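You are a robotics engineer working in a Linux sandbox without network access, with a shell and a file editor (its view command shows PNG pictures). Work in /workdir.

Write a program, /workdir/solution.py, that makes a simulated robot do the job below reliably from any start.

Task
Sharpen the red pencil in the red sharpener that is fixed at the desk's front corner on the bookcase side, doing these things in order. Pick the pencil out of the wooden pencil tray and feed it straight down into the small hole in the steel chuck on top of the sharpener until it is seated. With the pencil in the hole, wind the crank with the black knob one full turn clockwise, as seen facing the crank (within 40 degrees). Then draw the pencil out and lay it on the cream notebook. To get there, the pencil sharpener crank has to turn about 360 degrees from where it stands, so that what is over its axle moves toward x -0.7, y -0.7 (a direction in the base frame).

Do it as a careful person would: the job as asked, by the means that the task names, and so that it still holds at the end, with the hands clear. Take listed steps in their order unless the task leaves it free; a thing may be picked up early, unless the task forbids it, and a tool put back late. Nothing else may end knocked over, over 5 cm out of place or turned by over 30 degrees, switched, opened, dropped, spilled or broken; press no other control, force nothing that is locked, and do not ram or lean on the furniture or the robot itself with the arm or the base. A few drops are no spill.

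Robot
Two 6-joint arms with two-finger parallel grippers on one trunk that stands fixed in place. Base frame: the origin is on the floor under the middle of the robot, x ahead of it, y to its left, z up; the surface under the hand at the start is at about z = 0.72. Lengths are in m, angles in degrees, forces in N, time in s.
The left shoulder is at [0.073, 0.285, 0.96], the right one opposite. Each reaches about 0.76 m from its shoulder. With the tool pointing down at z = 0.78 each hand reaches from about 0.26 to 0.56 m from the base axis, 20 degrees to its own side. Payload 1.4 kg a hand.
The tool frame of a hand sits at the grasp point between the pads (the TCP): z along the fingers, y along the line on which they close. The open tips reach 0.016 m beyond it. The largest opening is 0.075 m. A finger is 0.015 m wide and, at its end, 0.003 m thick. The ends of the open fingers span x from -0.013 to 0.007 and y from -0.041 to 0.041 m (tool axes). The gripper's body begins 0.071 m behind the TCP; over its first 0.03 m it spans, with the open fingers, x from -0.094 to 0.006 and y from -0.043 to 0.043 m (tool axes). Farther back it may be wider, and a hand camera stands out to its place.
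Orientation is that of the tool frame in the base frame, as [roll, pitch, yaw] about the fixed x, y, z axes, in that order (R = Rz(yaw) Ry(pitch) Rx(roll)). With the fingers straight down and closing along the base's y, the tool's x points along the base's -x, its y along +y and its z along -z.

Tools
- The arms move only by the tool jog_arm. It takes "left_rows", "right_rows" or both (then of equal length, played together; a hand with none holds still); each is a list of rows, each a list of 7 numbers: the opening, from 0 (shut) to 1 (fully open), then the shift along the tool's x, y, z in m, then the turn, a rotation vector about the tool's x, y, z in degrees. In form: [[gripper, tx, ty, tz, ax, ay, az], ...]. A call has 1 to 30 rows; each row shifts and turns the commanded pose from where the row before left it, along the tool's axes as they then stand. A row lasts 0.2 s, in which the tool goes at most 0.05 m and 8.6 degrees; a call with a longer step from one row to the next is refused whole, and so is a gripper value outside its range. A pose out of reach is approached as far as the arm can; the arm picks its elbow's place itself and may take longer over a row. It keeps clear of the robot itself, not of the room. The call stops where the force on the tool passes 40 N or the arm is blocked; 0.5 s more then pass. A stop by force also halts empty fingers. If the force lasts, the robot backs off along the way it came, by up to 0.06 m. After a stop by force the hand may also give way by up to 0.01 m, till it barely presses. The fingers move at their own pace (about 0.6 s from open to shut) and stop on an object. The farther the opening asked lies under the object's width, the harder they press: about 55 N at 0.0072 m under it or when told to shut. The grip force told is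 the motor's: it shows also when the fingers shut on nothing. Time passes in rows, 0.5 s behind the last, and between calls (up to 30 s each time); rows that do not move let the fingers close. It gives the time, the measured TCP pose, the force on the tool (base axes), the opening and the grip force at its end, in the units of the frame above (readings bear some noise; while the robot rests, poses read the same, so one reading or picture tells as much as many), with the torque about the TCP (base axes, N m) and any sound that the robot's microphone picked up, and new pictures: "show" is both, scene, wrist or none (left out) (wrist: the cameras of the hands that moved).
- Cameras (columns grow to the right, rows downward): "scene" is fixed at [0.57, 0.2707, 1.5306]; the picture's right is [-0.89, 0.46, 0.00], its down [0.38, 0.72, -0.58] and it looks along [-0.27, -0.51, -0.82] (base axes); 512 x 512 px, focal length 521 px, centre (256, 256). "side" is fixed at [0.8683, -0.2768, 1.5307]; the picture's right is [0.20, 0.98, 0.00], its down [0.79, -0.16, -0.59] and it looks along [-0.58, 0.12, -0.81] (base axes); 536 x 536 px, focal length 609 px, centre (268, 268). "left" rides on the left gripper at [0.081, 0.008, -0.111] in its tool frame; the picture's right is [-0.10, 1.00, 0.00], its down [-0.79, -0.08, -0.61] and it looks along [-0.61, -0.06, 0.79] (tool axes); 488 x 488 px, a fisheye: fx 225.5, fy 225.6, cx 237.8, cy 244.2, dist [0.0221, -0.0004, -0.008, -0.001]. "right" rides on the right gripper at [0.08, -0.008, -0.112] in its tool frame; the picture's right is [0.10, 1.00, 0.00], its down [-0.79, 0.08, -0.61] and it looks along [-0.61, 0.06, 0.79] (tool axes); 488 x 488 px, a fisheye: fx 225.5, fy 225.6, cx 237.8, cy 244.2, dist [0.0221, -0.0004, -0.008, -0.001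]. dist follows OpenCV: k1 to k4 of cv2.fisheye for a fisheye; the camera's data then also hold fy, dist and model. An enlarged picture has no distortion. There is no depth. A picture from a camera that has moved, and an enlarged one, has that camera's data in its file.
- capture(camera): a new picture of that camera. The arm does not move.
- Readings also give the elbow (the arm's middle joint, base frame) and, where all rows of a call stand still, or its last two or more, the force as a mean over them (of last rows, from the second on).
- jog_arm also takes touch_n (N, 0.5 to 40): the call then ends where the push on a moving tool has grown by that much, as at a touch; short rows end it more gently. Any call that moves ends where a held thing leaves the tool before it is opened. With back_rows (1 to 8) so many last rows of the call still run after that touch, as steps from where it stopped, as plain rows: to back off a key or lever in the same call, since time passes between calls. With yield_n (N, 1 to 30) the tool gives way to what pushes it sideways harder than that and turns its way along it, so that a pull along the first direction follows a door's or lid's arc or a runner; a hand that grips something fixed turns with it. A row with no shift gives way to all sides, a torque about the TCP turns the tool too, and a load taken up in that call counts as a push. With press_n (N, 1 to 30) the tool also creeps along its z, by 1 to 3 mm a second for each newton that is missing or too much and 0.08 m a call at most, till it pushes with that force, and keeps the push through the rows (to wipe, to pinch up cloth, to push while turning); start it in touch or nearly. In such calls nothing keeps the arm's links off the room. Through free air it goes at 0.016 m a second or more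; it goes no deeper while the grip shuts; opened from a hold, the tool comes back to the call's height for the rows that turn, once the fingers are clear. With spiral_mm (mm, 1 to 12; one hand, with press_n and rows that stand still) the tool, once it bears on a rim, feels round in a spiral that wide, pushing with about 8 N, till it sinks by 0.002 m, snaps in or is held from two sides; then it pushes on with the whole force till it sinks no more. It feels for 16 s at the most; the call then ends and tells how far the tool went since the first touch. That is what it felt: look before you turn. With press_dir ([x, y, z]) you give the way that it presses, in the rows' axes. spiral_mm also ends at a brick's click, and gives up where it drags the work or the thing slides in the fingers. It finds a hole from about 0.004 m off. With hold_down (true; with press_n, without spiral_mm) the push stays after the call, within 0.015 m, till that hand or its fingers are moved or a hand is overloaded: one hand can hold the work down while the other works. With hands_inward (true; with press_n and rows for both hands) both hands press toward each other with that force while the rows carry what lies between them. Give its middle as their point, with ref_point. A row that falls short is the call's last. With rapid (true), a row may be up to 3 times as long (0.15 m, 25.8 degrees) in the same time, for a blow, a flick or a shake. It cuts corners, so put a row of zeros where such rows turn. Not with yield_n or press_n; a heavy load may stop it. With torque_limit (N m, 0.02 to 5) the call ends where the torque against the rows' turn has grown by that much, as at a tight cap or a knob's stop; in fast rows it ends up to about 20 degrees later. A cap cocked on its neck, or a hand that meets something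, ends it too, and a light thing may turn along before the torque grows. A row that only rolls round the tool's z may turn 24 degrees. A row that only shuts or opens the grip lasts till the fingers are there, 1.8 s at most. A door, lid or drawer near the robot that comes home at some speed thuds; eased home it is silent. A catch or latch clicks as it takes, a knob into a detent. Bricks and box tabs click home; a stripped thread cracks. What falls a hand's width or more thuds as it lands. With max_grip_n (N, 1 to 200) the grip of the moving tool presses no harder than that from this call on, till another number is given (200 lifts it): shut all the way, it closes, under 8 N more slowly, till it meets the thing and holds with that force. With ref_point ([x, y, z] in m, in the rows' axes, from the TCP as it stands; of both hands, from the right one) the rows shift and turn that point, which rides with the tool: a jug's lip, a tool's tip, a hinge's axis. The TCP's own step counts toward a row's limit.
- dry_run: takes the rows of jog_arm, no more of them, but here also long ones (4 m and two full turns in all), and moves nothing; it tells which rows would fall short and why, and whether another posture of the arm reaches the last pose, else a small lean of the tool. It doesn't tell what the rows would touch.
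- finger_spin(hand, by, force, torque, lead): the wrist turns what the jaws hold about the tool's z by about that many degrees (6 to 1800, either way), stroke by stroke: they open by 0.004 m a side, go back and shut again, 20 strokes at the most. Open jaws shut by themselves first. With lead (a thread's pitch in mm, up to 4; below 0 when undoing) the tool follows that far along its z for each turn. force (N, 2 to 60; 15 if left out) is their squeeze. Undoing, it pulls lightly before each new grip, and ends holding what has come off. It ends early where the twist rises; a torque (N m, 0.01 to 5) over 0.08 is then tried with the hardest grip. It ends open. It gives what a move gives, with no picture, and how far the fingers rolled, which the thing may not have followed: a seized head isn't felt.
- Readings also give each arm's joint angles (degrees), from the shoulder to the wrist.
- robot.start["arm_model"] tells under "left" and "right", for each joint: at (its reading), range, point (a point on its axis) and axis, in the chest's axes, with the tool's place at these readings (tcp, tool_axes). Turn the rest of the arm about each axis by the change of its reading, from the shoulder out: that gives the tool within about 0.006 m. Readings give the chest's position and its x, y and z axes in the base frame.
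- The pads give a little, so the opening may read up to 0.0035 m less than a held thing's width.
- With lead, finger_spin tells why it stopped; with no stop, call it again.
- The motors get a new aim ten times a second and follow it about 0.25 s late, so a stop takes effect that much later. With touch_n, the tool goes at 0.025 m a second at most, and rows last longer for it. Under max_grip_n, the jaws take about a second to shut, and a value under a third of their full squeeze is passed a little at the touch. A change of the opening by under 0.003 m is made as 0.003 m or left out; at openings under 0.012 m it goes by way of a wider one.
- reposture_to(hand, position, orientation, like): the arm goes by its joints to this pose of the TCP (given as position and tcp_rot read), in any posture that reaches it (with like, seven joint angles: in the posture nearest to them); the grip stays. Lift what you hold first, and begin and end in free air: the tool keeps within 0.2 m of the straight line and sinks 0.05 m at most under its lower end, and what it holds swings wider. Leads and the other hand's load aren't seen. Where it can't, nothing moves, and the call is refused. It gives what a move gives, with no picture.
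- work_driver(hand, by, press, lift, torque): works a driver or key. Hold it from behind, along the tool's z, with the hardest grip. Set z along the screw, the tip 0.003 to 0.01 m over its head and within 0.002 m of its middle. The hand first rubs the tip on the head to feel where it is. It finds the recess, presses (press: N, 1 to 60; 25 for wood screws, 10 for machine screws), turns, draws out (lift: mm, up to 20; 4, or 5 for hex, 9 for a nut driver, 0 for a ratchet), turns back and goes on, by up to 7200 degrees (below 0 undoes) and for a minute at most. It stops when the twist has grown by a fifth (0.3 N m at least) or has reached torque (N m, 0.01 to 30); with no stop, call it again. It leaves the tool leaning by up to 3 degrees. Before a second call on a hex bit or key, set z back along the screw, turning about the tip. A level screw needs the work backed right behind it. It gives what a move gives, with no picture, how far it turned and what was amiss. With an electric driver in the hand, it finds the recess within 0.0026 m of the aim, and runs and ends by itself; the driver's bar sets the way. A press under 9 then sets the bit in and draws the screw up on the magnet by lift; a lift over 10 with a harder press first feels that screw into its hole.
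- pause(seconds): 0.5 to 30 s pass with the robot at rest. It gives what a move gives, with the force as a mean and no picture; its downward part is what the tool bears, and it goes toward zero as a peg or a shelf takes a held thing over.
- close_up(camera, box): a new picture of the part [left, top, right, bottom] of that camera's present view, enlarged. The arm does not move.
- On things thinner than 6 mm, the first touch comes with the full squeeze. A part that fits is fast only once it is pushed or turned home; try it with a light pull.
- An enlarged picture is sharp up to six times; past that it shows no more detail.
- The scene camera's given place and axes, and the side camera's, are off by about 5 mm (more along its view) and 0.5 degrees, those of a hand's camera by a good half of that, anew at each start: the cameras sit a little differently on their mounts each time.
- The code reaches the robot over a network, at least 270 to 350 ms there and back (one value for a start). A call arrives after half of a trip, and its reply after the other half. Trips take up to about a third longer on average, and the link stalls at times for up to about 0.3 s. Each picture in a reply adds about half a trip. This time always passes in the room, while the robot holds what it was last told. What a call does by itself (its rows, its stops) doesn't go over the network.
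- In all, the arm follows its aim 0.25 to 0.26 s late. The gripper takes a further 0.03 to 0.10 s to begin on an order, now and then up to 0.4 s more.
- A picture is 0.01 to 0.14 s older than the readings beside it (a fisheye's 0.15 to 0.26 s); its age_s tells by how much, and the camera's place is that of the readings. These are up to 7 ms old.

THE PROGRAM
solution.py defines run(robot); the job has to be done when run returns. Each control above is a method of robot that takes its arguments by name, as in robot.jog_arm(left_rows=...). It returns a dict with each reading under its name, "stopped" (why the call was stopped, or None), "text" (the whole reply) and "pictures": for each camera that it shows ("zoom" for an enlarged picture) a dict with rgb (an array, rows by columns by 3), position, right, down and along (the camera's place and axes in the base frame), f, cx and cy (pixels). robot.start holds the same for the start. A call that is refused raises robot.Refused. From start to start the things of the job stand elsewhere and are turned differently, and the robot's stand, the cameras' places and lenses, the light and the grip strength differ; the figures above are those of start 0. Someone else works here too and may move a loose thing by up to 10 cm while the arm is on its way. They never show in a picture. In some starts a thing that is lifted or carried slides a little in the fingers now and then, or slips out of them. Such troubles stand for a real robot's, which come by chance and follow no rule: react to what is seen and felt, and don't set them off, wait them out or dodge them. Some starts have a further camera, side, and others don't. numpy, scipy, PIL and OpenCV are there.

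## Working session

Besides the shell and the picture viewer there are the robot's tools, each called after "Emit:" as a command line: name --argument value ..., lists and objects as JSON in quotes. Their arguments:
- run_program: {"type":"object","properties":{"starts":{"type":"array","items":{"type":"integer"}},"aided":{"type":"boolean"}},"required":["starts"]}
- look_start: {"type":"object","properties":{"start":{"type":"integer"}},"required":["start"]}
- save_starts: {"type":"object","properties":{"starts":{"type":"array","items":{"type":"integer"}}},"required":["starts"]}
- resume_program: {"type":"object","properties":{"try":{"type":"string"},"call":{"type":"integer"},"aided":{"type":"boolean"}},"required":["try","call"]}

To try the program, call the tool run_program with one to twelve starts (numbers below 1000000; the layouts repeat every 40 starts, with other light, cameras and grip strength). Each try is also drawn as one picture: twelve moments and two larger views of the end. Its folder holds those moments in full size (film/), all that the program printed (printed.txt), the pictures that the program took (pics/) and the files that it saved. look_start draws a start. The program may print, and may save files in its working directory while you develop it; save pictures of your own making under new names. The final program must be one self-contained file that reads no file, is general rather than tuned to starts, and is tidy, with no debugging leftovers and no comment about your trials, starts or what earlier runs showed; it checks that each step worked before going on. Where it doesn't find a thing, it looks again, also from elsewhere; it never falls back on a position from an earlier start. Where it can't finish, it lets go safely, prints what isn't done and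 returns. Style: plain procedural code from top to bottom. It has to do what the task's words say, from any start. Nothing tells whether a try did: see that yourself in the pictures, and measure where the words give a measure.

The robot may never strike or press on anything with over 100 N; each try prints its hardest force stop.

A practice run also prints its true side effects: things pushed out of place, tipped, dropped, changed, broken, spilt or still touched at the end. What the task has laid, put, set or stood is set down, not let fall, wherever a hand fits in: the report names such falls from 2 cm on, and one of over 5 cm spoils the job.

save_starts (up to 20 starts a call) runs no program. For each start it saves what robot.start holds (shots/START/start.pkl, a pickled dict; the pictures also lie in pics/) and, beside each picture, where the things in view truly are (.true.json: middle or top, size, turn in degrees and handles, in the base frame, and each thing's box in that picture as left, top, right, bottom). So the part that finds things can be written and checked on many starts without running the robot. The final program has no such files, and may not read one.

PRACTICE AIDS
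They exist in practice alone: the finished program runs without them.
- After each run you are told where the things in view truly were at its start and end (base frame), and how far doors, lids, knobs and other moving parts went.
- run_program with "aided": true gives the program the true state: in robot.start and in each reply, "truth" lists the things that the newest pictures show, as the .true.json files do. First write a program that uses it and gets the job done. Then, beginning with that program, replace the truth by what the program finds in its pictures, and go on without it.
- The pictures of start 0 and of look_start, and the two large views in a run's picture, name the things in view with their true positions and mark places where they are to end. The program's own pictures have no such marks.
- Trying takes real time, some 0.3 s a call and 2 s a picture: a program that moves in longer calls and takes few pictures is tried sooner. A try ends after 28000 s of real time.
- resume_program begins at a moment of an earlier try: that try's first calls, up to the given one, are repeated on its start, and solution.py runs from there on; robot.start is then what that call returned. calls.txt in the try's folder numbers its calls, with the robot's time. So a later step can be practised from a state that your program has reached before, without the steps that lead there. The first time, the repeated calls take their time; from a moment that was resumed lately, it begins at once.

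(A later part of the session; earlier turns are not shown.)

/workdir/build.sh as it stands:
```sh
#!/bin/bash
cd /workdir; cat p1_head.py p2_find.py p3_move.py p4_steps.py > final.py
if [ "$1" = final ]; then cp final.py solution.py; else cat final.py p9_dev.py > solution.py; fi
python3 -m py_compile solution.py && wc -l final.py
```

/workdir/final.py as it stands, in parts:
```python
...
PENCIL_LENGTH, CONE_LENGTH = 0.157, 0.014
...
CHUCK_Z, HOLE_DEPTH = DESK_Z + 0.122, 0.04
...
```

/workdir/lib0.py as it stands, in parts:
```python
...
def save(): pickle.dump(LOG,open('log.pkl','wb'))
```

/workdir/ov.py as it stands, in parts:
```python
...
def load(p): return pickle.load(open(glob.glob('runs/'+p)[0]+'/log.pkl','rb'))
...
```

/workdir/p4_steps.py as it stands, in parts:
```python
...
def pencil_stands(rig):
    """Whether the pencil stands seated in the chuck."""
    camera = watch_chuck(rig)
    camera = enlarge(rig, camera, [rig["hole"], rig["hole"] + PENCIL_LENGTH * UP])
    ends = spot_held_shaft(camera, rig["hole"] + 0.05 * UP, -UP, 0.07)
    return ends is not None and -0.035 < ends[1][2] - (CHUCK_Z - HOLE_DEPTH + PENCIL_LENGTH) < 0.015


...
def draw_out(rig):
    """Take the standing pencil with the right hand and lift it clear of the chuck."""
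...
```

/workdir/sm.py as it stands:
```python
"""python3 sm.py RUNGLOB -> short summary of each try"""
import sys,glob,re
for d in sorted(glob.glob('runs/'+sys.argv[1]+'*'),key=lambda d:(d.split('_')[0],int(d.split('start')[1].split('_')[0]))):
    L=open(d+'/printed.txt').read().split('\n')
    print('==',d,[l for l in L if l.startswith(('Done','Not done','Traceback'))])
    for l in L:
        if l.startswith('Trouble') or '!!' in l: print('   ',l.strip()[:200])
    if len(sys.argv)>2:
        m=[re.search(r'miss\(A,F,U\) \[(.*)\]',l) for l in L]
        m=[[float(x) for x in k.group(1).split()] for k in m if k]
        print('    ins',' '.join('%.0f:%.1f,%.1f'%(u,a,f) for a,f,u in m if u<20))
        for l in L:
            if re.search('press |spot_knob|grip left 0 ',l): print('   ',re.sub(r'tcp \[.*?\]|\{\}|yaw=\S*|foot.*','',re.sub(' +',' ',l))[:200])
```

```bash
cd /workdir && cat > t20.py <<'E'
import glob,pickle,numpy as np,re,final as F
np.set_printoptions(precision=0,suppress=True,linewidth=200)
A=np.array([F.ALONG,F.FRONT])
for f in sorted(glob.glob('runs/0[12][0-9]_*/log.pkl')):
    if int(f.split('/')[1][:3])<16: continue
    try: L=pickle.load(open(f,'rb'))
    except Exception as e: continue
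    H={}; T=None
    for name,t,a,r,Tr in L:
        if 'sharpener hole' in Tr and T is None: T=np.array(Tr['sharpener hole']['top'])
        if name=='find_hole' and r is not None: H.setdefault(a[0].get('name'),[]).append(r)
    if T is None or 'right' not in H or 'left' not in H: continue
    s=open(f.replace('log.pkl','printed.txt')).read()
    m=re.search(r'> draw_out.*?cross_sightings \(\[(.*?)\]',s,re.S)
    d=None if not m else np.array([float(x) for x in m.group(1).split(',')])
    sc=H.get('scene',H.get('side'))
    print(f.split('/')[1].ljust(13),'scene',None if sc is None else A@(sc[0]-T)*1e3,'right',A@(H['right'][0]-T)*1e3,'left first',A@(H['left'][0]-T)*1e3,'last',A@(H['left'][-1]-T)*1e3,'L-R',A@(H['left'][0]-H['right'][0])*1e3,'draw',None if d is None else A@(d-T)*1e3,None if d is None else A@(d-H['right'][0])*1e3)
E
python3 t20.py
```

```text
017_start10   scene [1. 2.] right [ 3. -2.] left first [-2. -1.] last [-4. -0.] L-R [-5.  1.] draw [-18.  -4.] [-20.  -2.]
017_start5    scene [ 5. -0.] right [-11.   5.] left first [-0. -4.] last [-0. -4.] L-R [11. -9.] draw [-2.  6.] [8. 1.]
017_start6    scene [1. 5.] right [-12.   8.] left first [-5.  1.] last [-5.  1.] L-R [ 7. -7.] draw [2. 7.] [13. -2.]
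017_start7    scene [-2.  8.] right [-9.  0.] left first [-1. -2.] last [ 0. -4.] L-R [ 8. -2.] draw [-12.  -4.] [-4. -4.]
017_start8    scene [ 2. -4.] right [10. -8.] left first [ 2. -8.] last [  3. -10.] L-R [-8.  0.] draw [-17.  -9.] [-28.  -1.]
017_start9    scene [5. 8.] right [ 8. -4.] left first [ 12. -23.] last [ 10. -22.] L-R [  4. -19.] draw [-12.  -5.] [-20.  -1.]
022_start17   scene [5. 4.] right [-6.  2.] left first [-4. -1.] last [-2. -2.] L-R [ 2. -3.] draw [-11.  -2.] [-5. -4.]
022_start19   scene [2. 0.] right [-17.   9.] left first [-11.   8.] last [-10.   9.] L-R [ 5. -1.] draw [-4.  7.] [13. -2.]
022_start20   scene [-3.  3.] right [-2.  3.] left first [-4. -5.] last [-1. -6.] L-R [-2. -8.] draw [-3.  0.] [-1. -3.]
022_start21   scene [  2. -10.] right [-21.  13.] left first [1. 3.] last [2. 2.] L-R [ 22. -10.] draw [ 2. 13.] [22.  0.]
022_start22   scene [5. 2.] right [11. -9.] left first [ 2. -7.] last [ 3. -8.] L-R [-9.  1.] draw [-18. -13.] [-29.  -4.]
022_start23   scene [-10.   4.] right [ 1. -5.] left first [  4. -14.] last [  3. -15.] L-R [  2. -10.] draw [-15.  -8.] [-16.  -3.]
023_start24   scene [-10.  -7.] right [-4.  2.] left first [  6. -16.] last [  6. -17.] L-R [ 10. -18.] draw [-3. -1.] [ 1. -3.]
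023_start25   scene [-6.  9.] right [-9.  4.] left first [-2. -5.] last [-1. -5.] L-R [ 7. -9.] draw None None
023_start26   scene [ 4. -1.] right [-14.  14.] left first [-10.   9.] last [-9. 12.] L-R [ 5. -5.] draw [ 8. 16.] [23.  2.]
023_start27   scene [-1. -1.] right [1. 1.] left first [  4. -14.] last [  6. -16.] L-R [  4. -15.] draw [ 3. -2.] [ 2. -3.]
023_start28   scene [ 8. 11.] right [ 8. -7.] left first [  6. -14.] last [  5. -16.] L-R [-2. -7.] draw [-2. -8.] [-10.  -1.]
023_start29   scene [ 6. -6.] right [-8.  5.] left first [-7.  6.] last [-5.  7.] L-R [1. 1.] draw [-4.  3.] [ 4. -1.]
024_start1    scene [-9.  8.] right [-0.  0.] left first [-9.  5.] last [-9.  7.] L-R [-8.  5.] draw None None
024_start2    scene [-9.  1.] right [-17.  11.] left first [  5. -14.] last [  4. -12.] L-R [ 22. -25.] draw [4. 7.] [21. -3.]
024_start25   scene [-6.  9.] right [-9.  5.] left first [-2. -5.] last [-2. -5.] L-R [ 8. -9.] draw [-0.  4.] [ 9. -1.]
024_start3    scene [19.  6.] right [-2. -0.] left first [  4. -14.] last [  5. -13.] L-R [  6. -14.] draw None None
024_start4    scene [ 6. -5.] right [-4.  4.] left first [ 0. -8.] last [  3. -10.] L-R [  4. -11.] draw [-2.  5.] [2. 1.]
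024_start5    scene [ 5. -0.] right [-13.   7.] left first [-0. -4.] last [ 1. -5.] L-R [ 13. -11.] draw [6. 9.] [19.  1.]
025_start1    scene [-9.  8.] right [-0.  1.] left first [-9.  5.] last [-11.   8.] L-R [-9.  4.] draw [ 5. -2.] [ 6. -3.]
025_start3    scene [19.  6.] right [-1. -0.] left first [  7. -14.] last [  5. -15.] L-R [  8. -14.] draw [-11.  -0.] [-10.   0.]
025_start7    scene [-2.  8.] right [-8. -0.] left first [-1. -2.] last [ 1. -4.] L-R [ 7. -2.] draw [-11.  -4.] [-4. -4.]
025_start8    scene [ 2. -4.] right [ 9. -6.] left first [ 2. -8.] last [  1. -10.] L-R [-7. -2.] draw [-12. -12.] [-21.  -6.]
025_start9    scene [5. 8.] right [ 7. -1.] left first [ 11. -23.] last [ 10. -25.] L-R [  4. -22.] draw [-5. -5.] [-12.  -3.]
026_start10   scene [1. 2.] right [ 4. -2.] left first [-3. -1.] last [-2. -2.] L-R [-6.  1.] draw [ 3. -4.] [-1. -2.]
026_start11   scene [-1. -8.] right [-6.  1.] left first [-5. -0.] last [-3. -0.] L-R [ 1. -2.] draw [-3.  0.] [ 3. -1.]
026_start12   scene [-1. -0.] right [-16.  11.] left first [-8. 11.] last [-8. 16.] L-R [8. 0.] draw [1. 8.] [16. -3.]
026_start13   scene [ 4. -7.] right [-17.  11.] left first [-9.  9.] last [-9. 11.] L-R [ 8. -2.] draw [1. 7.] [18. -3.]
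026_start6    scene [1. 5.] right [-11.   8.] left first [-5.  1.] last [-5.  1.] L-R [ 5. -8.] draw [4. 7.] [15. -2.]
027_start10   scene [1. 2.] right [ 3. -2.] left first [-3. -1.] last [-3. -1.] L-R [-6.  1.] draw [-5. -2.] [-9. -0.]
027_start43   scene [  0. -12.] right [-2.  0.] left first [  5. -15.] last [  8. -15.] L-R [  7. -15.] draw [-3. -4.] [-1. -4.]
027_start57   scene [-7. -3.] right [-5.  1.] left first [-5. -0.] last [-5.  0.] L-R [-0. -1.] draw [ 0. -2.] [ 5. -3.]
027_start59   scene [-11.  -1.] right [-18.   9.] left first [-9.  6.] last [-7.  7.] L-R [ 9. -3.] draw [-0.  7.] [18. -2.]
027_start61   scene [ 7. -0.] right [-21.  11.] left first [-0.  2.] last [0. 2.] L-R [20. -9.] draw [10. 12.] [30.  1.]
027_start66   scene [2. 1.] right [-14.  14.] left first [-9.  8.] last [-9. 10.] L-R [ 6. -7.] draw [ 1. 13.] [16. -1.]
027_start67   scene [-4.  4.] right [0. 3.] left first [  5. -16.] last [  6. -17.] L-R [  5. -19.] draw [-1. -0.] [-1. -3.]
```

```bash
cd /workdir && ls runs/028_start30/film && python3 - <<'E'
from PIL import Image
import glob
W=400
im=Image.new('RGB',(4*W,2*W))
for i,s in enumerate((30,31,33,34)):
    z=sorted(glob.glob(f'runs/028_start{s}/pics/*_zoom.png'))[-1]
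    r=sorted(glob.glob(f'runs/028_start{s}/pics/*_right.png'))[-1]
    im.paste(Image.open(r).convert('RGB').crop((100,0,400,300)).resize((W,W)),(i*W,0))
    im.paste(Image.open(z).convert('RGB').resize((W,W)),(i*W,W))
im.save('v/a.png')
E
```

```text
00_0s.png
01_13s.png
02_36s.png
03_52s.png
04_74s.png
05_96s.png
06_122s.png
07_153s.png
08_190s.png
09_226s.png
10_284s.png
11_348s.png
```

View /workdir/v/a.png

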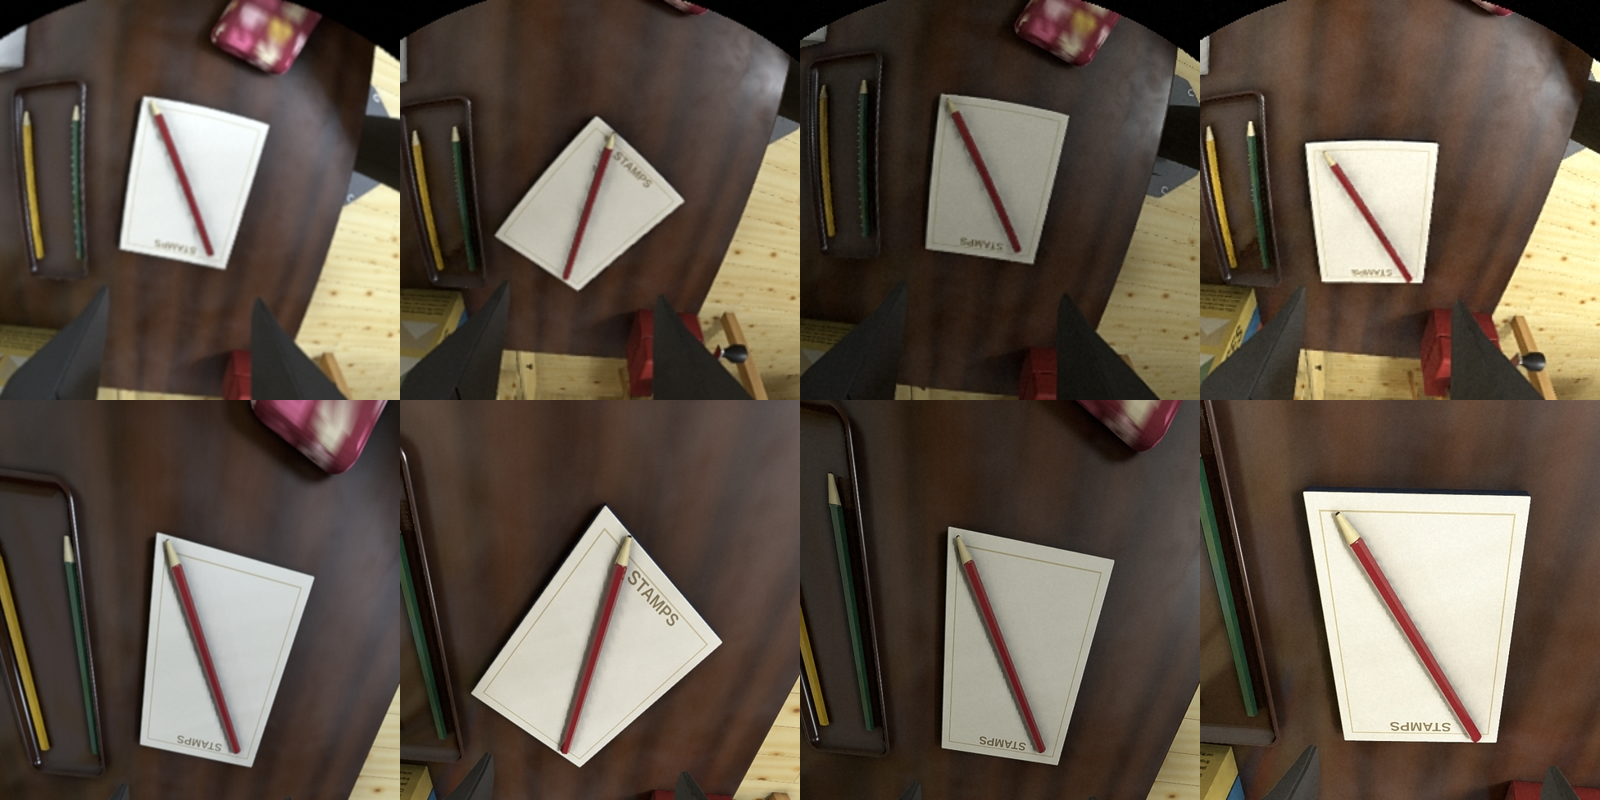

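View /workdir/runs/028_start30/film.png

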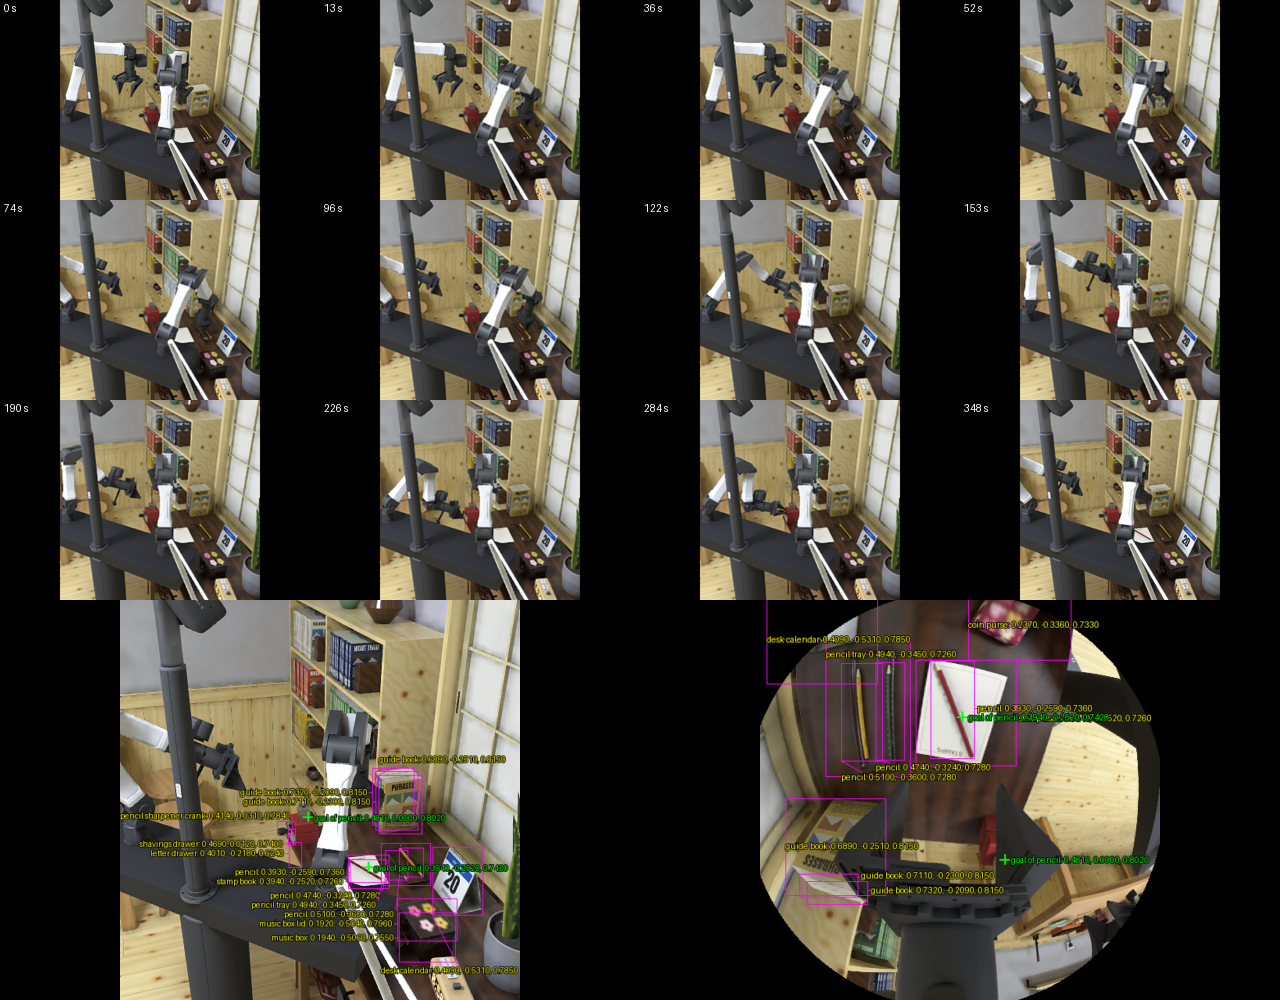

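```bash
cd /workdir && python3 - <<'E'
def sub(f,a,b):
    s=open(f).read(); assert s.count(a)==1,(f,a); open(f,'w').write(s.replace(a,b))
sub('p4_steps.py','''    return ends is not None and -0.035 < ends[1][2] - (CHUCK_Z - HOLE_DEPTH + PENCIL_LENGTH) < 0.015
''','''    return ends is not None and abs(ends[1][2] - (CHUCK_Z - HOLE_DEPTH + PENCIL_LENGTH)) < 0.03
''')
E
./build.sh
```

```text
1039 final.py
```

Emit:
run_program --starts '[32,31,33]' --aided true

```text
start 32: the program ran to its end; ended at 280 s after 234 calls; force stops 0; side effects: none; picture: runs/029_start32/film.png
truly, at the start (base frame, m): pencil middle [0.533, -0.308, 0.728], turned -135.0 degrees; sharpener hole top [0.481, 0.0, 0.802], turned -135.0 degrees; pencil sharpener crank middle [0.414, 0.031, 0.786], turned to 0.0 degrees (shut 0.0, open 360.0); stamp book middle [0.445, -0.198, 0.726], turned 110.0 degrees; coin purse middle [0.237, -0.336, 0.733]; shavings drawer middle [0.469, 0.012, 0.74], slid to 0.0 (shut 0.0, open 0.051); music box lid middle [0.192, -0.504, 0.796], turned to -0.0 degrees (shut 0.0, open 100.0); pencil middle [0.519, -0.294, 0.728], turned -135.0 degrees; desk calendar middle [0.447, -0.493, 0.785], turned -135.0 degrees; music box crank middle [0.13, -0.463, 0.758], turned to 0.1 degrees (shut 0.0, open 360.0); pencil tray middle [0.532, -0.309, 0.726], turned 45.0 degrees; pencil middle [0.548, -0.322, 0.728], turned -135.0 degrees; music box middle [0.194, -0.506, 0.755], turned -135.0 degrees; letter drawer middle [0.401, -0.218, 0.624], slid to 0.0 (shut 0.0, open 0.296); guide book middle [0.689, -0.251, 0.815], turned -135.0 degrees; guide book middle [0.711, -0.23, 0.815], turned -135.0 degrees
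truly, at the end (base frame, m): pencil middle [0.448, -0.213, 0.736], turned -38.0 degrees; sharpener hole top [0.481, 0.0, 0.802], turned -135.0 degrees; pencil sharpener crank middle [0.414, 0.031, 0.786], turned to 358.9 degrees (shut 0.0, open 360.0); stamp book middle [0.449, -0.201, 0.726], turned 110.0 degrees; pencil middle [0.52, -0.294, 0.728], turned -135.0 degrees; pencil tray middle [0.534, -0.31, 0.726], turned 45.0 degrees; pencil middle [0.549, -0.323, 0.728], turned -135.0 degrees; guide book middle [0.689, -0.251, 0.815], turned -135.0 degrees; shavings drawer middle [0.469, 0.012, 0.74], slid to 0.0 (shut 0.0, open 0.051); guide book middle [0.711, -0.23, 0.815], turned -135.0 degrees; letter drawer middle [0.401, -0.218, 0.624], slid to 0.0 (shut 0.0, open 0.296); guide book middle [0.732, -0.209, 0.815], turned -135.0 degrees; coin purse middle [0.237, -0.336, 0.733]; desk calendar middle [0.447, -0.493, 0.785], turned -135.0 degrees; music box lid middle [0.192, -0.504, 0.796], turned to -0.0 degrees (shut 0.0, open 100.0); music box middle [0.194, -0.506, 0.755], turned -135.0 degrees
truly, parts that move: pencil sharpener crank turns from 0 (shut) to 360 (open) degrees: 0 at the start, 0 to 358.9 on the way, 358.9 at the end; shavings drawer slides from 0 (shut) to 51 (open) mm: 0 at the start, 0 to 0 on the way, 0 at the end; music box lid turns from 0 (shut) to 100 (open) degrees: -0 at the start, -0 to -0 on the way, -0 at the end; music box crank turns from 0 (shut) to 360 (open) degrees: 0.1 at the start, 0.1 to 0.1 on the way, 0.1 at the end; letter drawer slides from 0 (shut) to 296 (open) mm: 0 at the start, 0 to 0 on the way, 0 at the end
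68,0.7275] [-0.6018,-0.7986,0.]) score 0.94 | centre=[0.448, -0.213, 0.736] yaw=-38.0 tilt=90 foot_top_z=[0.73, 0.741]
 278.0  trace_shaft right [[0.4075,-0.2549,0.7275],[0.4994,-0.1377,0.7275]] score 0.94 | centre=[0.448, -0.213, 0.736] yaw=-38.0 tilt=90 foot_top_z=[0.73, 0.741]
 278.0  cone_contrast 0.4549 
 278.0  cone_contrast 0.01027 
Done: the pencil is sharpened and lies on the notebook.
                                                                                                                                                                                                                                                                                                                                                                                                                                                                                                                                                                                                                                                                                                                                                                                                                                                                                                                                                                                                                                                                                                                                                                                                                                                                                                                                                                                                                                                                                                                                                                                                                                                                                                                                                                                                                                                                                                                                                                                                                                                                                  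                                                                                                  .

start 31: the program ran to its end; ended at 275 s after 224 calls; force stops 0; side effects: none; picture: runs/029_start31/film.png
truly, at the start (base frame, m): pencil middle [0.581, -0.261, 0.728], turned -135.0 degrees; sharpener hole top [0.516, 0.035, 0.802], turned -135.0 degrees; pencil sharpener crank middle [0.449, 0.067, 0.786], turned to 0.0 degrees (shut 0.0, open 360.0); stamp book middle [0.485, -0.16, 0.726], turned 99.0 degrees; music box lid middle [0.228, -0.468, 0.796], turned to -0.0 degrees (shut 0.0, open 100.0); alarm clock hour button middle [0.119, -0.552, 0.782], slid to -0.0 (shut 0.0, open 0.002); music box middle [0.23, -0.47, 0.755], turned -135.0 degrees; music box crank middle [0.166, -0.427, 0.758], turned to 0.1 degrees (shut 0.0, open 360.0); alarm clock minute button middle [0.091, -0.57, 0.782], slid to -0.0 (shut 0.0, open 0.002); snake plant middle [0.219, -0.686, 0.97], turned 45.0 degrees; alarm switch middle [0.058, -0.592, 0.787], slid to 0.0 (shut 0.0, open 0.016); alarm clock middle [0.081, -0.576, 0.75], turned -147.0 degrees; coin purse middle [0.272, -0.301, 0.733]; desk calendar middle [0.495, -0.446, 0.785], turned -135.0 degrees; shavings drawer middle [0.504, 0.047, 0.74], slid to 0.0 (shut 0.0, open 0.051); receipt drawer middle [0.125, -0.496, 0.626], slid to 0.0 (shut 0.0, open 0.296)
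truly, at the end (base frame, m): pencil middle [0.479, -0.166, 0.736], turned -146.0 degrees; sharpener hole top [0.516, 0.035, 0.802], turned -135.0 degrees; pencil sharpener crank middle [0.449, 0.067, 0.788], turned to 356.3 degrees (shut 0.0, open 360.0); stamp book middle [0.485, -0.16, 0.726], turned 99.0 degrees; pencil middle [0.567, -0.247, 0.728], turned -135.0 degrees; pencil tray middle [0.581, -0.262, 0.726], turned 45.0 degrees; pencil middle [0.596, -0.275, 0.728], turned -135.0 degrees; letter drawer middle [0.437, -0.182, 0.624], slid to 0.0 (shut 0.0, open 0.296); guide book middle [0.725, -0.216, 0.815], turned -135.0 degrees; coin purse middle [0.272, -0.301, 0.733]; shavings drawer middle [0.504, 0.047, 0.74], slid to 0.0 (shut 0.0, open 0.051); desk calendar middle [0.495, -0.446, 0.785], turned -135.0 degrees; guide book middle [0.746, -0.195, 0.815], turned -135.0 degrees; guide book middle [0.767, -0.173, 0.815], turned -135.0 degrees; music box lid middle [0.228, -0.468, 0.796], turned to -0.0 degrees (shut 0.0, open 100.0); music box middle [0.23, -0.47, 0.755], turned -135.0 degrees
truly, parts that move: pencil sharpener crank turns from 0 (shut) to 360 (open) degrees: 0 at the start, 0 to 360.1 on the way, 356.3 at the end; music box lid turns from 0 (shut) to 100 (open) degrees: -0 at the start, -0 to -0 on the way, -0 at the end; alarm clock hour button slides from 0 (shut) to 2 (open) mm: -0 at the start, -0 to -0 on the way, -0 at the end; music box crank turns from 0 (shut) to 360 (open) degrees: 0.1 at the start, 0.1 to 0.1 on the way, 0.1 at the end; alarm clock minute button slides from 0 (shut) to 2 (open) mm: -0 at the start, -0 to -0 on the way, -0 at the end; alarm switch slides from 0 (shut) to 16 (open) mm: 0 at the start, 0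 to 0 on the way, 0 at the end; shavings drawer slides from 0 (shut) to 51 (open) mm: 0 at the start, 0 to 0 on the way, 0 at the end; receipt drawer slides from 0 (shut) to 296 (open) mm: 0 at the start, 0 to 0 on the way, 0 at the end
275] [-0.8192,-0.5736,0.]) score 0.95 | centre=[0.479, -0.166, 0.736] yaw=-146.0 tilt=90 foot_top_z=[0.732, 0.739]
 273.5  trace_shaft right [[0.4283,-0.1962,0.7275],[0.5527,-0.1106,0.7275]] score 0.95 | centre=[0.479, -0.166, 0.736] yaw=-146.0 tilt=90 foot_top_z=[0.732, 0.739]
 273.5  cone_contrast 0.4679 
 273.5  cone_contrast 0.0002351 
Done: the pencil is sharpened and lies on the notebook.
                                                                                                                                                                                                                                                                                                                                                                                                                                                                                                                                                                                                                                                                                                                                                                                                                                                                                                                                                                                                                                                                                                                                                                                                                                                                                                                                                                                                                                                                                                                                                                                                                                                                                                                                                                                                                                     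                                                                                                                                                                                                                                                                                                                                               .

start 33: the program ran to its end; ended at 304 s after 278 calls; force stops 0; side effects: none; picture: runs/029_start33/film.png
truly, at the start (base frame, m): pencil middle [0.556, -0.356, 0.728], turned -135.0 degrees; sharpener hole top [0.552, 0.0, 0.802], turned -135.0 degrees; pencil sharpener crank middle [0.484, 0.031, 0.786], turned to 0.0 degrees (shut 0.0, open 360.0); stamp book middle [0.467, -0.246, 0.726], turned -47.0 degrees; coin purse middle [0.308, -0.336, 0.733]; music box lid middle [0.263, -0.504, 0.796], turned to -0.0 degrees (shut 0.0, open 100.0); music box crank middle [0.201, -0.463, 0.758], turned to 0.1 degrees (shut 0.0, open 360.0); music box middle [0.265, -0.506, 0.755], turned -135.0 degrees; pencil middle [0.542, -0.342, 0.728], turned -135.0 degrees; desk calendar middle [0.47, -0.541, 0.785], turned -135.0 degrees; shavings drawer middle [0.54, 0.012, 0.74], slid to 0.0 (shut 0.0, open 0.051); pencil tray middle [0.555, -0.357, 0.726], turned 45.0 degrees; pencil middle [0.57, -0.37, 0.728], turned -135.0 degrees; alarm clock hour button middle [0.154, -0.587, 0.782], slid to -0.0 (shut 0.0, open 0.002); letter drawer middle [0.472, -0.218, 0.624], slid to 0.0 (shut 0.0, open 0.296); alarm clock minute button middle [0.127, -0.605, 0.782], slid to -0.0 (shut 0.0, open 0.002)
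truly, at the end (base frame, m): pencil middle [0.469, -0.254, 0.736], turned -105.0 degrees; sharpener hole top [0.552, 0.0, 0.802], turned -135.0 degrees; pencil sharpener crank middle [0.484, 0.032, 0.783], turned to 367.7 degrees (shut 0.0, open 360.0); stamp book middle [0.466, -0.246, 0.726], turned -47.0 degrees; pencil middle [0.542, -0.342, 0.728], turned -135.0 degrees; pencil tray middle [0.555, -0.357, 0.726], turned 45.0 degrees; pencil middle [0.57, -0.37, 0.728], turned -135.0 degrees; coin purse middle [0.308, -0.336, 0.733]; letter drawer middle [0.472, -0.218, 0.624], slid to 0.0 (shut 0.0, open 0.296); shavings drawer middle [0.54, 0.012, 0.74], slid to 0.0 (shut 0.0, open 0.051); guide book middle [0.76, -0.251, 0.815], turned -135.0 degrees; guide book middle [0.781, -0.23, 0.815], turned -135.0 degrees; guide book middle [0.803, -0.209, 0.815], turned -135.0 degrees; desk calendar middle [0.47, -0.541, 0.785], turned -135.0 degrees; music box lid middle [0.263, -0.504, 0.796], turned to -0.0 degrees (shut 0.0, open 100.0); music box middle [0.265, -0.506, 0.755], turned -135.0 degrees
truly, parts that move: pencil sharpener crank turns from 0 (shut) to 360 (open) degrees: 0 at the start, 0 to 367.7 on the way, 367.7 at the end; music box lid turns from 0 (shut) to 100 (open) degrees: -0 at the start, -0 to -0 on the way, -0 at the end; music box crank turns from 0 (shut) to 360 (open) degrees: 0.1 at the start, 0.1 to 0.1 on the way, 0.1 at the end; shavings drawer slides from 0 (shut) to 51 (open) mm: 0 at the start, 0 to 0 on the way, 0 at the end; alarm clock hour button slides from 0 (shut) to 2 (open) mm: -0 at the start, -0 to -0 on the way, -0 at the end; letter drawer slides from 0 (shut) to 296 (open) mm: 0 at the start, 0 to 0 on the way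, 0 at the end; alarm clock minute button slides from 0 (shut) to 2 (open) mm: -0 at the start, -0 to -0 on the way, -0 at the end
.7275] [-0.2588,-0.9659,0.]) score 0.97 | centre=[0.469, -0.254, 0.736] yaw=-105.0 tilt=90 foot_top_z=[0.732, 0.739]
 302.2  trace_shaft right [[0.455,-0.3184,0.7275],[0.4932,-0.1749,0.7275]] score 0.97 | centre=[0.469, -0.254, 0.736] yaw=-105.0 tilt=90 foot_top_z=[0.732, 0.739]
 302.2  cone_contrast 0.5047 
 302.2  cone_contrast 0.005636 
Done: the pencil is sharpened and lies on the notebook.
                                                                                                                                                                                                                                                                                                                                                                                                                                                                                                                                                                                                                                                                                                                                                                                                                                                                                                                                                                                                                                                                                                                                                                                                                                                                                                                                                                                                                                                                                                                                                                                                                                                                                                                                                                                                                                                                                                                                               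                                                                                                                                                                                                                                     .
```

```bash
cd /workdir && python3 sm.py 029; head -30 runs/029_start32/printed.txt | cut -c1-260; python3 t20.py | tail -3; python3 - <<'E'
import re
for s in (31,33):
    L=open(f'runs/029_start{s}/printed.txt').read().split('\n')
    for l in L:
        if re.search(r'grip left|spot_knob|Trouble|!!|> stroke',l): print(s,l[:220])
E
```

```text
== runs/029_start31 ['Done: the pencil is sharpened and lies on the notebook.']
    216.2      !! None left hand out of reach, approached as far as the arm can: row 1 (row 1: joint 4 at its end (1 is at the shoulder); short by 0.0 m and 4.0 degrees)
    217.3      !! None left hand out of reach, approached as far as the arm can: row 1 (row 1: joint 4 at its end (1 is at the shoulder); short by 0.012 m and 0.0 degrees)
    218.6      !! None left hand out of reach, approached as far as the arm can: row 2 (row 2: joint 4 at its end (1 is at the shoulder); short by 0.016 m and 1.0 degrees)
== runs/029_start32 ['Done: the pencil is sharpened and lies on the notebook.']
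    8.8      !! None right hand out of reach, approached as far as the arm can: row 1 (row 1: joint 4 at its end (1 is at the shoulder); short by 0.007 m and 2.0 degrees)
    Trouble with feeding the pencil into the sharpener: the right hand does not get to its place.
    10.9    !! None right hand out of reach, approached as far as the arm can: row 1 (row 1: joint 4 at its end (1 is at the shoulder); short by 0.009 m and 0.0 degrees)
    18.0      !! None right hand out of reach, approached as far as the arm can: row 1 (row 1: joint 4 at its end (1 is at the shoulder); short by 0.014 m and 3.0 degrees)
== runs/029_start33 ['Done: the pencil is sharpened and lies on the notebook.']
    Trouble with feeding the pencil into the sharpener: the pencil does not seat.
   0.0  find_book None ([0.4427,-0.175,0.732] [-0.9336,-0.3584,0.]) score 0.93 | centre=[0.445, -0.198, 0.726] yaw=110.0 tilt=0 foot_top_z=[0.72, 0.732]
   0.0  mount_error [-0.0018,-0.0012,-0.0012] 
   0.0  mount_error [0.0018,0.0015,-0.0028] 
   0.0  find_hole scene [0.477,0.0187,0.842] score 1.22 | top=[0.481, 0.0, 0.802] yaw=-135.0
   0.0  > pick_up
   2.1    grip right 1.0 0.0749 0.1 [-0.5, 0.1, -0.2]
   2.1    > locate_pencil
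   2.1      find_red_bar scene ([0.5341,-0.2744,0.7275] [-0.7071,-0.7071,0.]) score 0.83 | centre=[0.533, -0.308, 0.728] yaw=-135.0 tilt=90 foot_top_z=[0.724, 0.731]
   2.1      trace_shaft scene [[0.4833,-0.3282,0.7275],[0.5839,-0.2266,0.7275]] score 0.83 | centre=[0.533, -0.308, 0.728] yaw=-135.0 tilt=90 foot_top_z=[0.724, 0.731]
   2.1      cone_contrast 1.104 
   2.1      cone_contrast 0.1414 
   8.8      !! None right hand out of reach, approached as far as the arm can: row 1 (row 1: joint 4 at its end (1 is at the shoulder); short by 0.007 m and 2.0 degrees)
Trouble with feeding the pencil into the sharpener: the right hand does not get to its place.
   8.8  > get_clear
   9.8    grip right 1.0 0.0749 0.1 [-6.3, -1.1, -6.7]
  10.9    !! None right hand out of reach, approached as far as the arm can: row 1 (row 1: joint 4 at its end (1 is at the shoulder); short by 0.009 m and 0.0 degrees)
  10.9    move right [0.5618,-0.2671,0.9217] err [ -1.5   0.6 -37.5] 0.8deg n 6 F [8.9, 0.7, -3.0] w 0.0749 q [  7  60  35  76  90 -36] 
  14.1    move left [0.3356,0.1601,0.962] err [-0.7 -0.9 -1.4] 0.7deg n 1 F [3.5, -1.7, 2.6] w 0.0749 q [ 15 -30 150   1  63 -13] 
  14.1  > pick_up
  15.1    grip right 1.0 0.0749 0.1 [4.5, 0.2, -3.5]
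  15.1    > locate_pencil
  15.1      find_red_bar scene ([0.533,-0.2755,0.7275] [-0.7071,-0.7071,0.]) score 0.83 | centre=[0.533, -0.308, 0.728] yaw=-135.0 tilt=90 foot_top_z=[0.724, 0.731]
  15.1      trace_shaft scene [[0.4834,-0.328,0.7275],[0.5841,-0.2265,0.7275]] score 0.83 | centre=[0.533, -0.308, 0.728] yaw=-135.0 tilt=90 foot_top_z=[0.724, 0.731]
  15.1      cone_contrast 0.9843 
  15.1      cone_contrast 0.126 
  18.0      !! None right hand out of reach, approached as far as the arm can: row 1 (row 1: joint 4 at its end (1 is at the shoulder); short by 0.014 m and 3.0 degrees)
  18.0      move right [0.5429,-0.268,0.89] err [11.5 -0.1 -4.2] 3.1deg n 2 F [3.6, 0.7, -3.5] w 0.0749 q [  7  59  37  76  90 -36] 
  18.0      look right E [-0.6  4.8  3.4]
  18.0      find_red_bar right ([0.5394,-0.3041,0.7275] [-0.7071,-0.7071,0.]) score 0.93 | centre=[0.533, -0.308, 0.728] yaw=-135.0 tilt=90 foot_top_z=[0.724, 0.731]
  18.0      trace_shaft right [[0.4927,-0.3507,0.7275],[0.5974,-0.2454,0.7275]] score 0.93 | centre=[0.533, -0.308, 0.728] yaw=-135.0 tilt=90 foot_top_z=[0.724, 0.731]
029_start31   scene [ 4. -5.] right [-12.   8.] left first [  5. -11.] last [  4. -11.] L-R [ 17. -19.] draw [8. 4.] [20. -4.]
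029_start32   scene [-10.  16.] right [-31.  20.] left first [  8. -14.] last [  7. -16.] L-R [ 39. -34.] draw [ 4. 18.] [35. -3.]
029_start33   scene [-3.  7.] right [-4. -0.] left first [  5. -10.] last [ 3. -9.] L-R [  8. -10.] draw [-2. -3.] [ 1. -3.]
31   63.5    grip left 0 0.0065 59.8 [1.1, 0.6, 1.3]
31  113.6    grip left 0.5 0.0378 0.0 [0.5, -0.5, 0.5]
31  123.6    spot_knob (3.063 [0.4286,0.0638,0.7951]) 0.0
31  123.6    > stroke
31  135.3      grip left 0 0.0277 16.3 [0.0, 0.5, 1.1]
31  165.5      grip left 0.8 0.0598 0.0 [-0.9, 0.8, 1.8]
31  173.4    spot_knob (-168.9 [0.4828,0.1134,0.801]) 187.2
31  173.4    > stroke
31  183.5      grip left 0 0.0319 17.7 [-0.6, 1.7, 1.8]
31  216.2      !! None left hand out of reach, approached as far as the arm can: row 1 (row 1: joint 4 at its end (1 is at the shoulder); short by 0.0 m and 4.0 degrees)
31  216.2      grip left 0.8 0.0598 0.0 [-1.5, 0.4, 0.7]
31  217.3      !! None left hand out of reach, approached as far as the arm can: row 1 (row 1: joint 4 at its end (1 is at the shoulder); short by 0.012 m and 0.0 degrees)
31  218.6      !! None left hand out of reach, approached as far as the arm can: row 2 (row 2: joint 4 at its end (1 is at the shoulder); short by 0.016 m and 1.0 degrees)
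31  224.8    spot_knob (-2.826 [0.4296,0.0637,0.7982]) 356.3
33   51.9    grip left 0 0.0056 59.9 [-1.1, 1.9, 1.8]
33 Trouble with feeding the pencil into the sharpener: the pencil does not seat.
33  152.8    grip left 0.5 0.0376 0.0 [-0.2, 0.5, 0.4]
33  162.2    spot_knob (2.737 [0.4673,0.0293,0.7928]) 0.0
33  162.2    > stroke
33  173.1      grip left 0 0.0272 14.7 [-1.5, 0.5, 2.2]
33  202.6      grip left 0.8 0.0602 0.2 [-0.8, -0.5, 2.2]
33  210.2    spot_knob (-167.2 [0.5221,0.0768,0.7972]) 187.8
33  210.2    > stroke
33  219.9      grip left 0 0.0304 14.9 [-1.8, 1.4, 0.9]
33  249.7      grip left 0.8 0.0604 0.1 [-0.9, 0.9, 0.5]
33  257.2    spot_knob (0.1246 [0.4728,0.0227,0.7853]) 367.7
```

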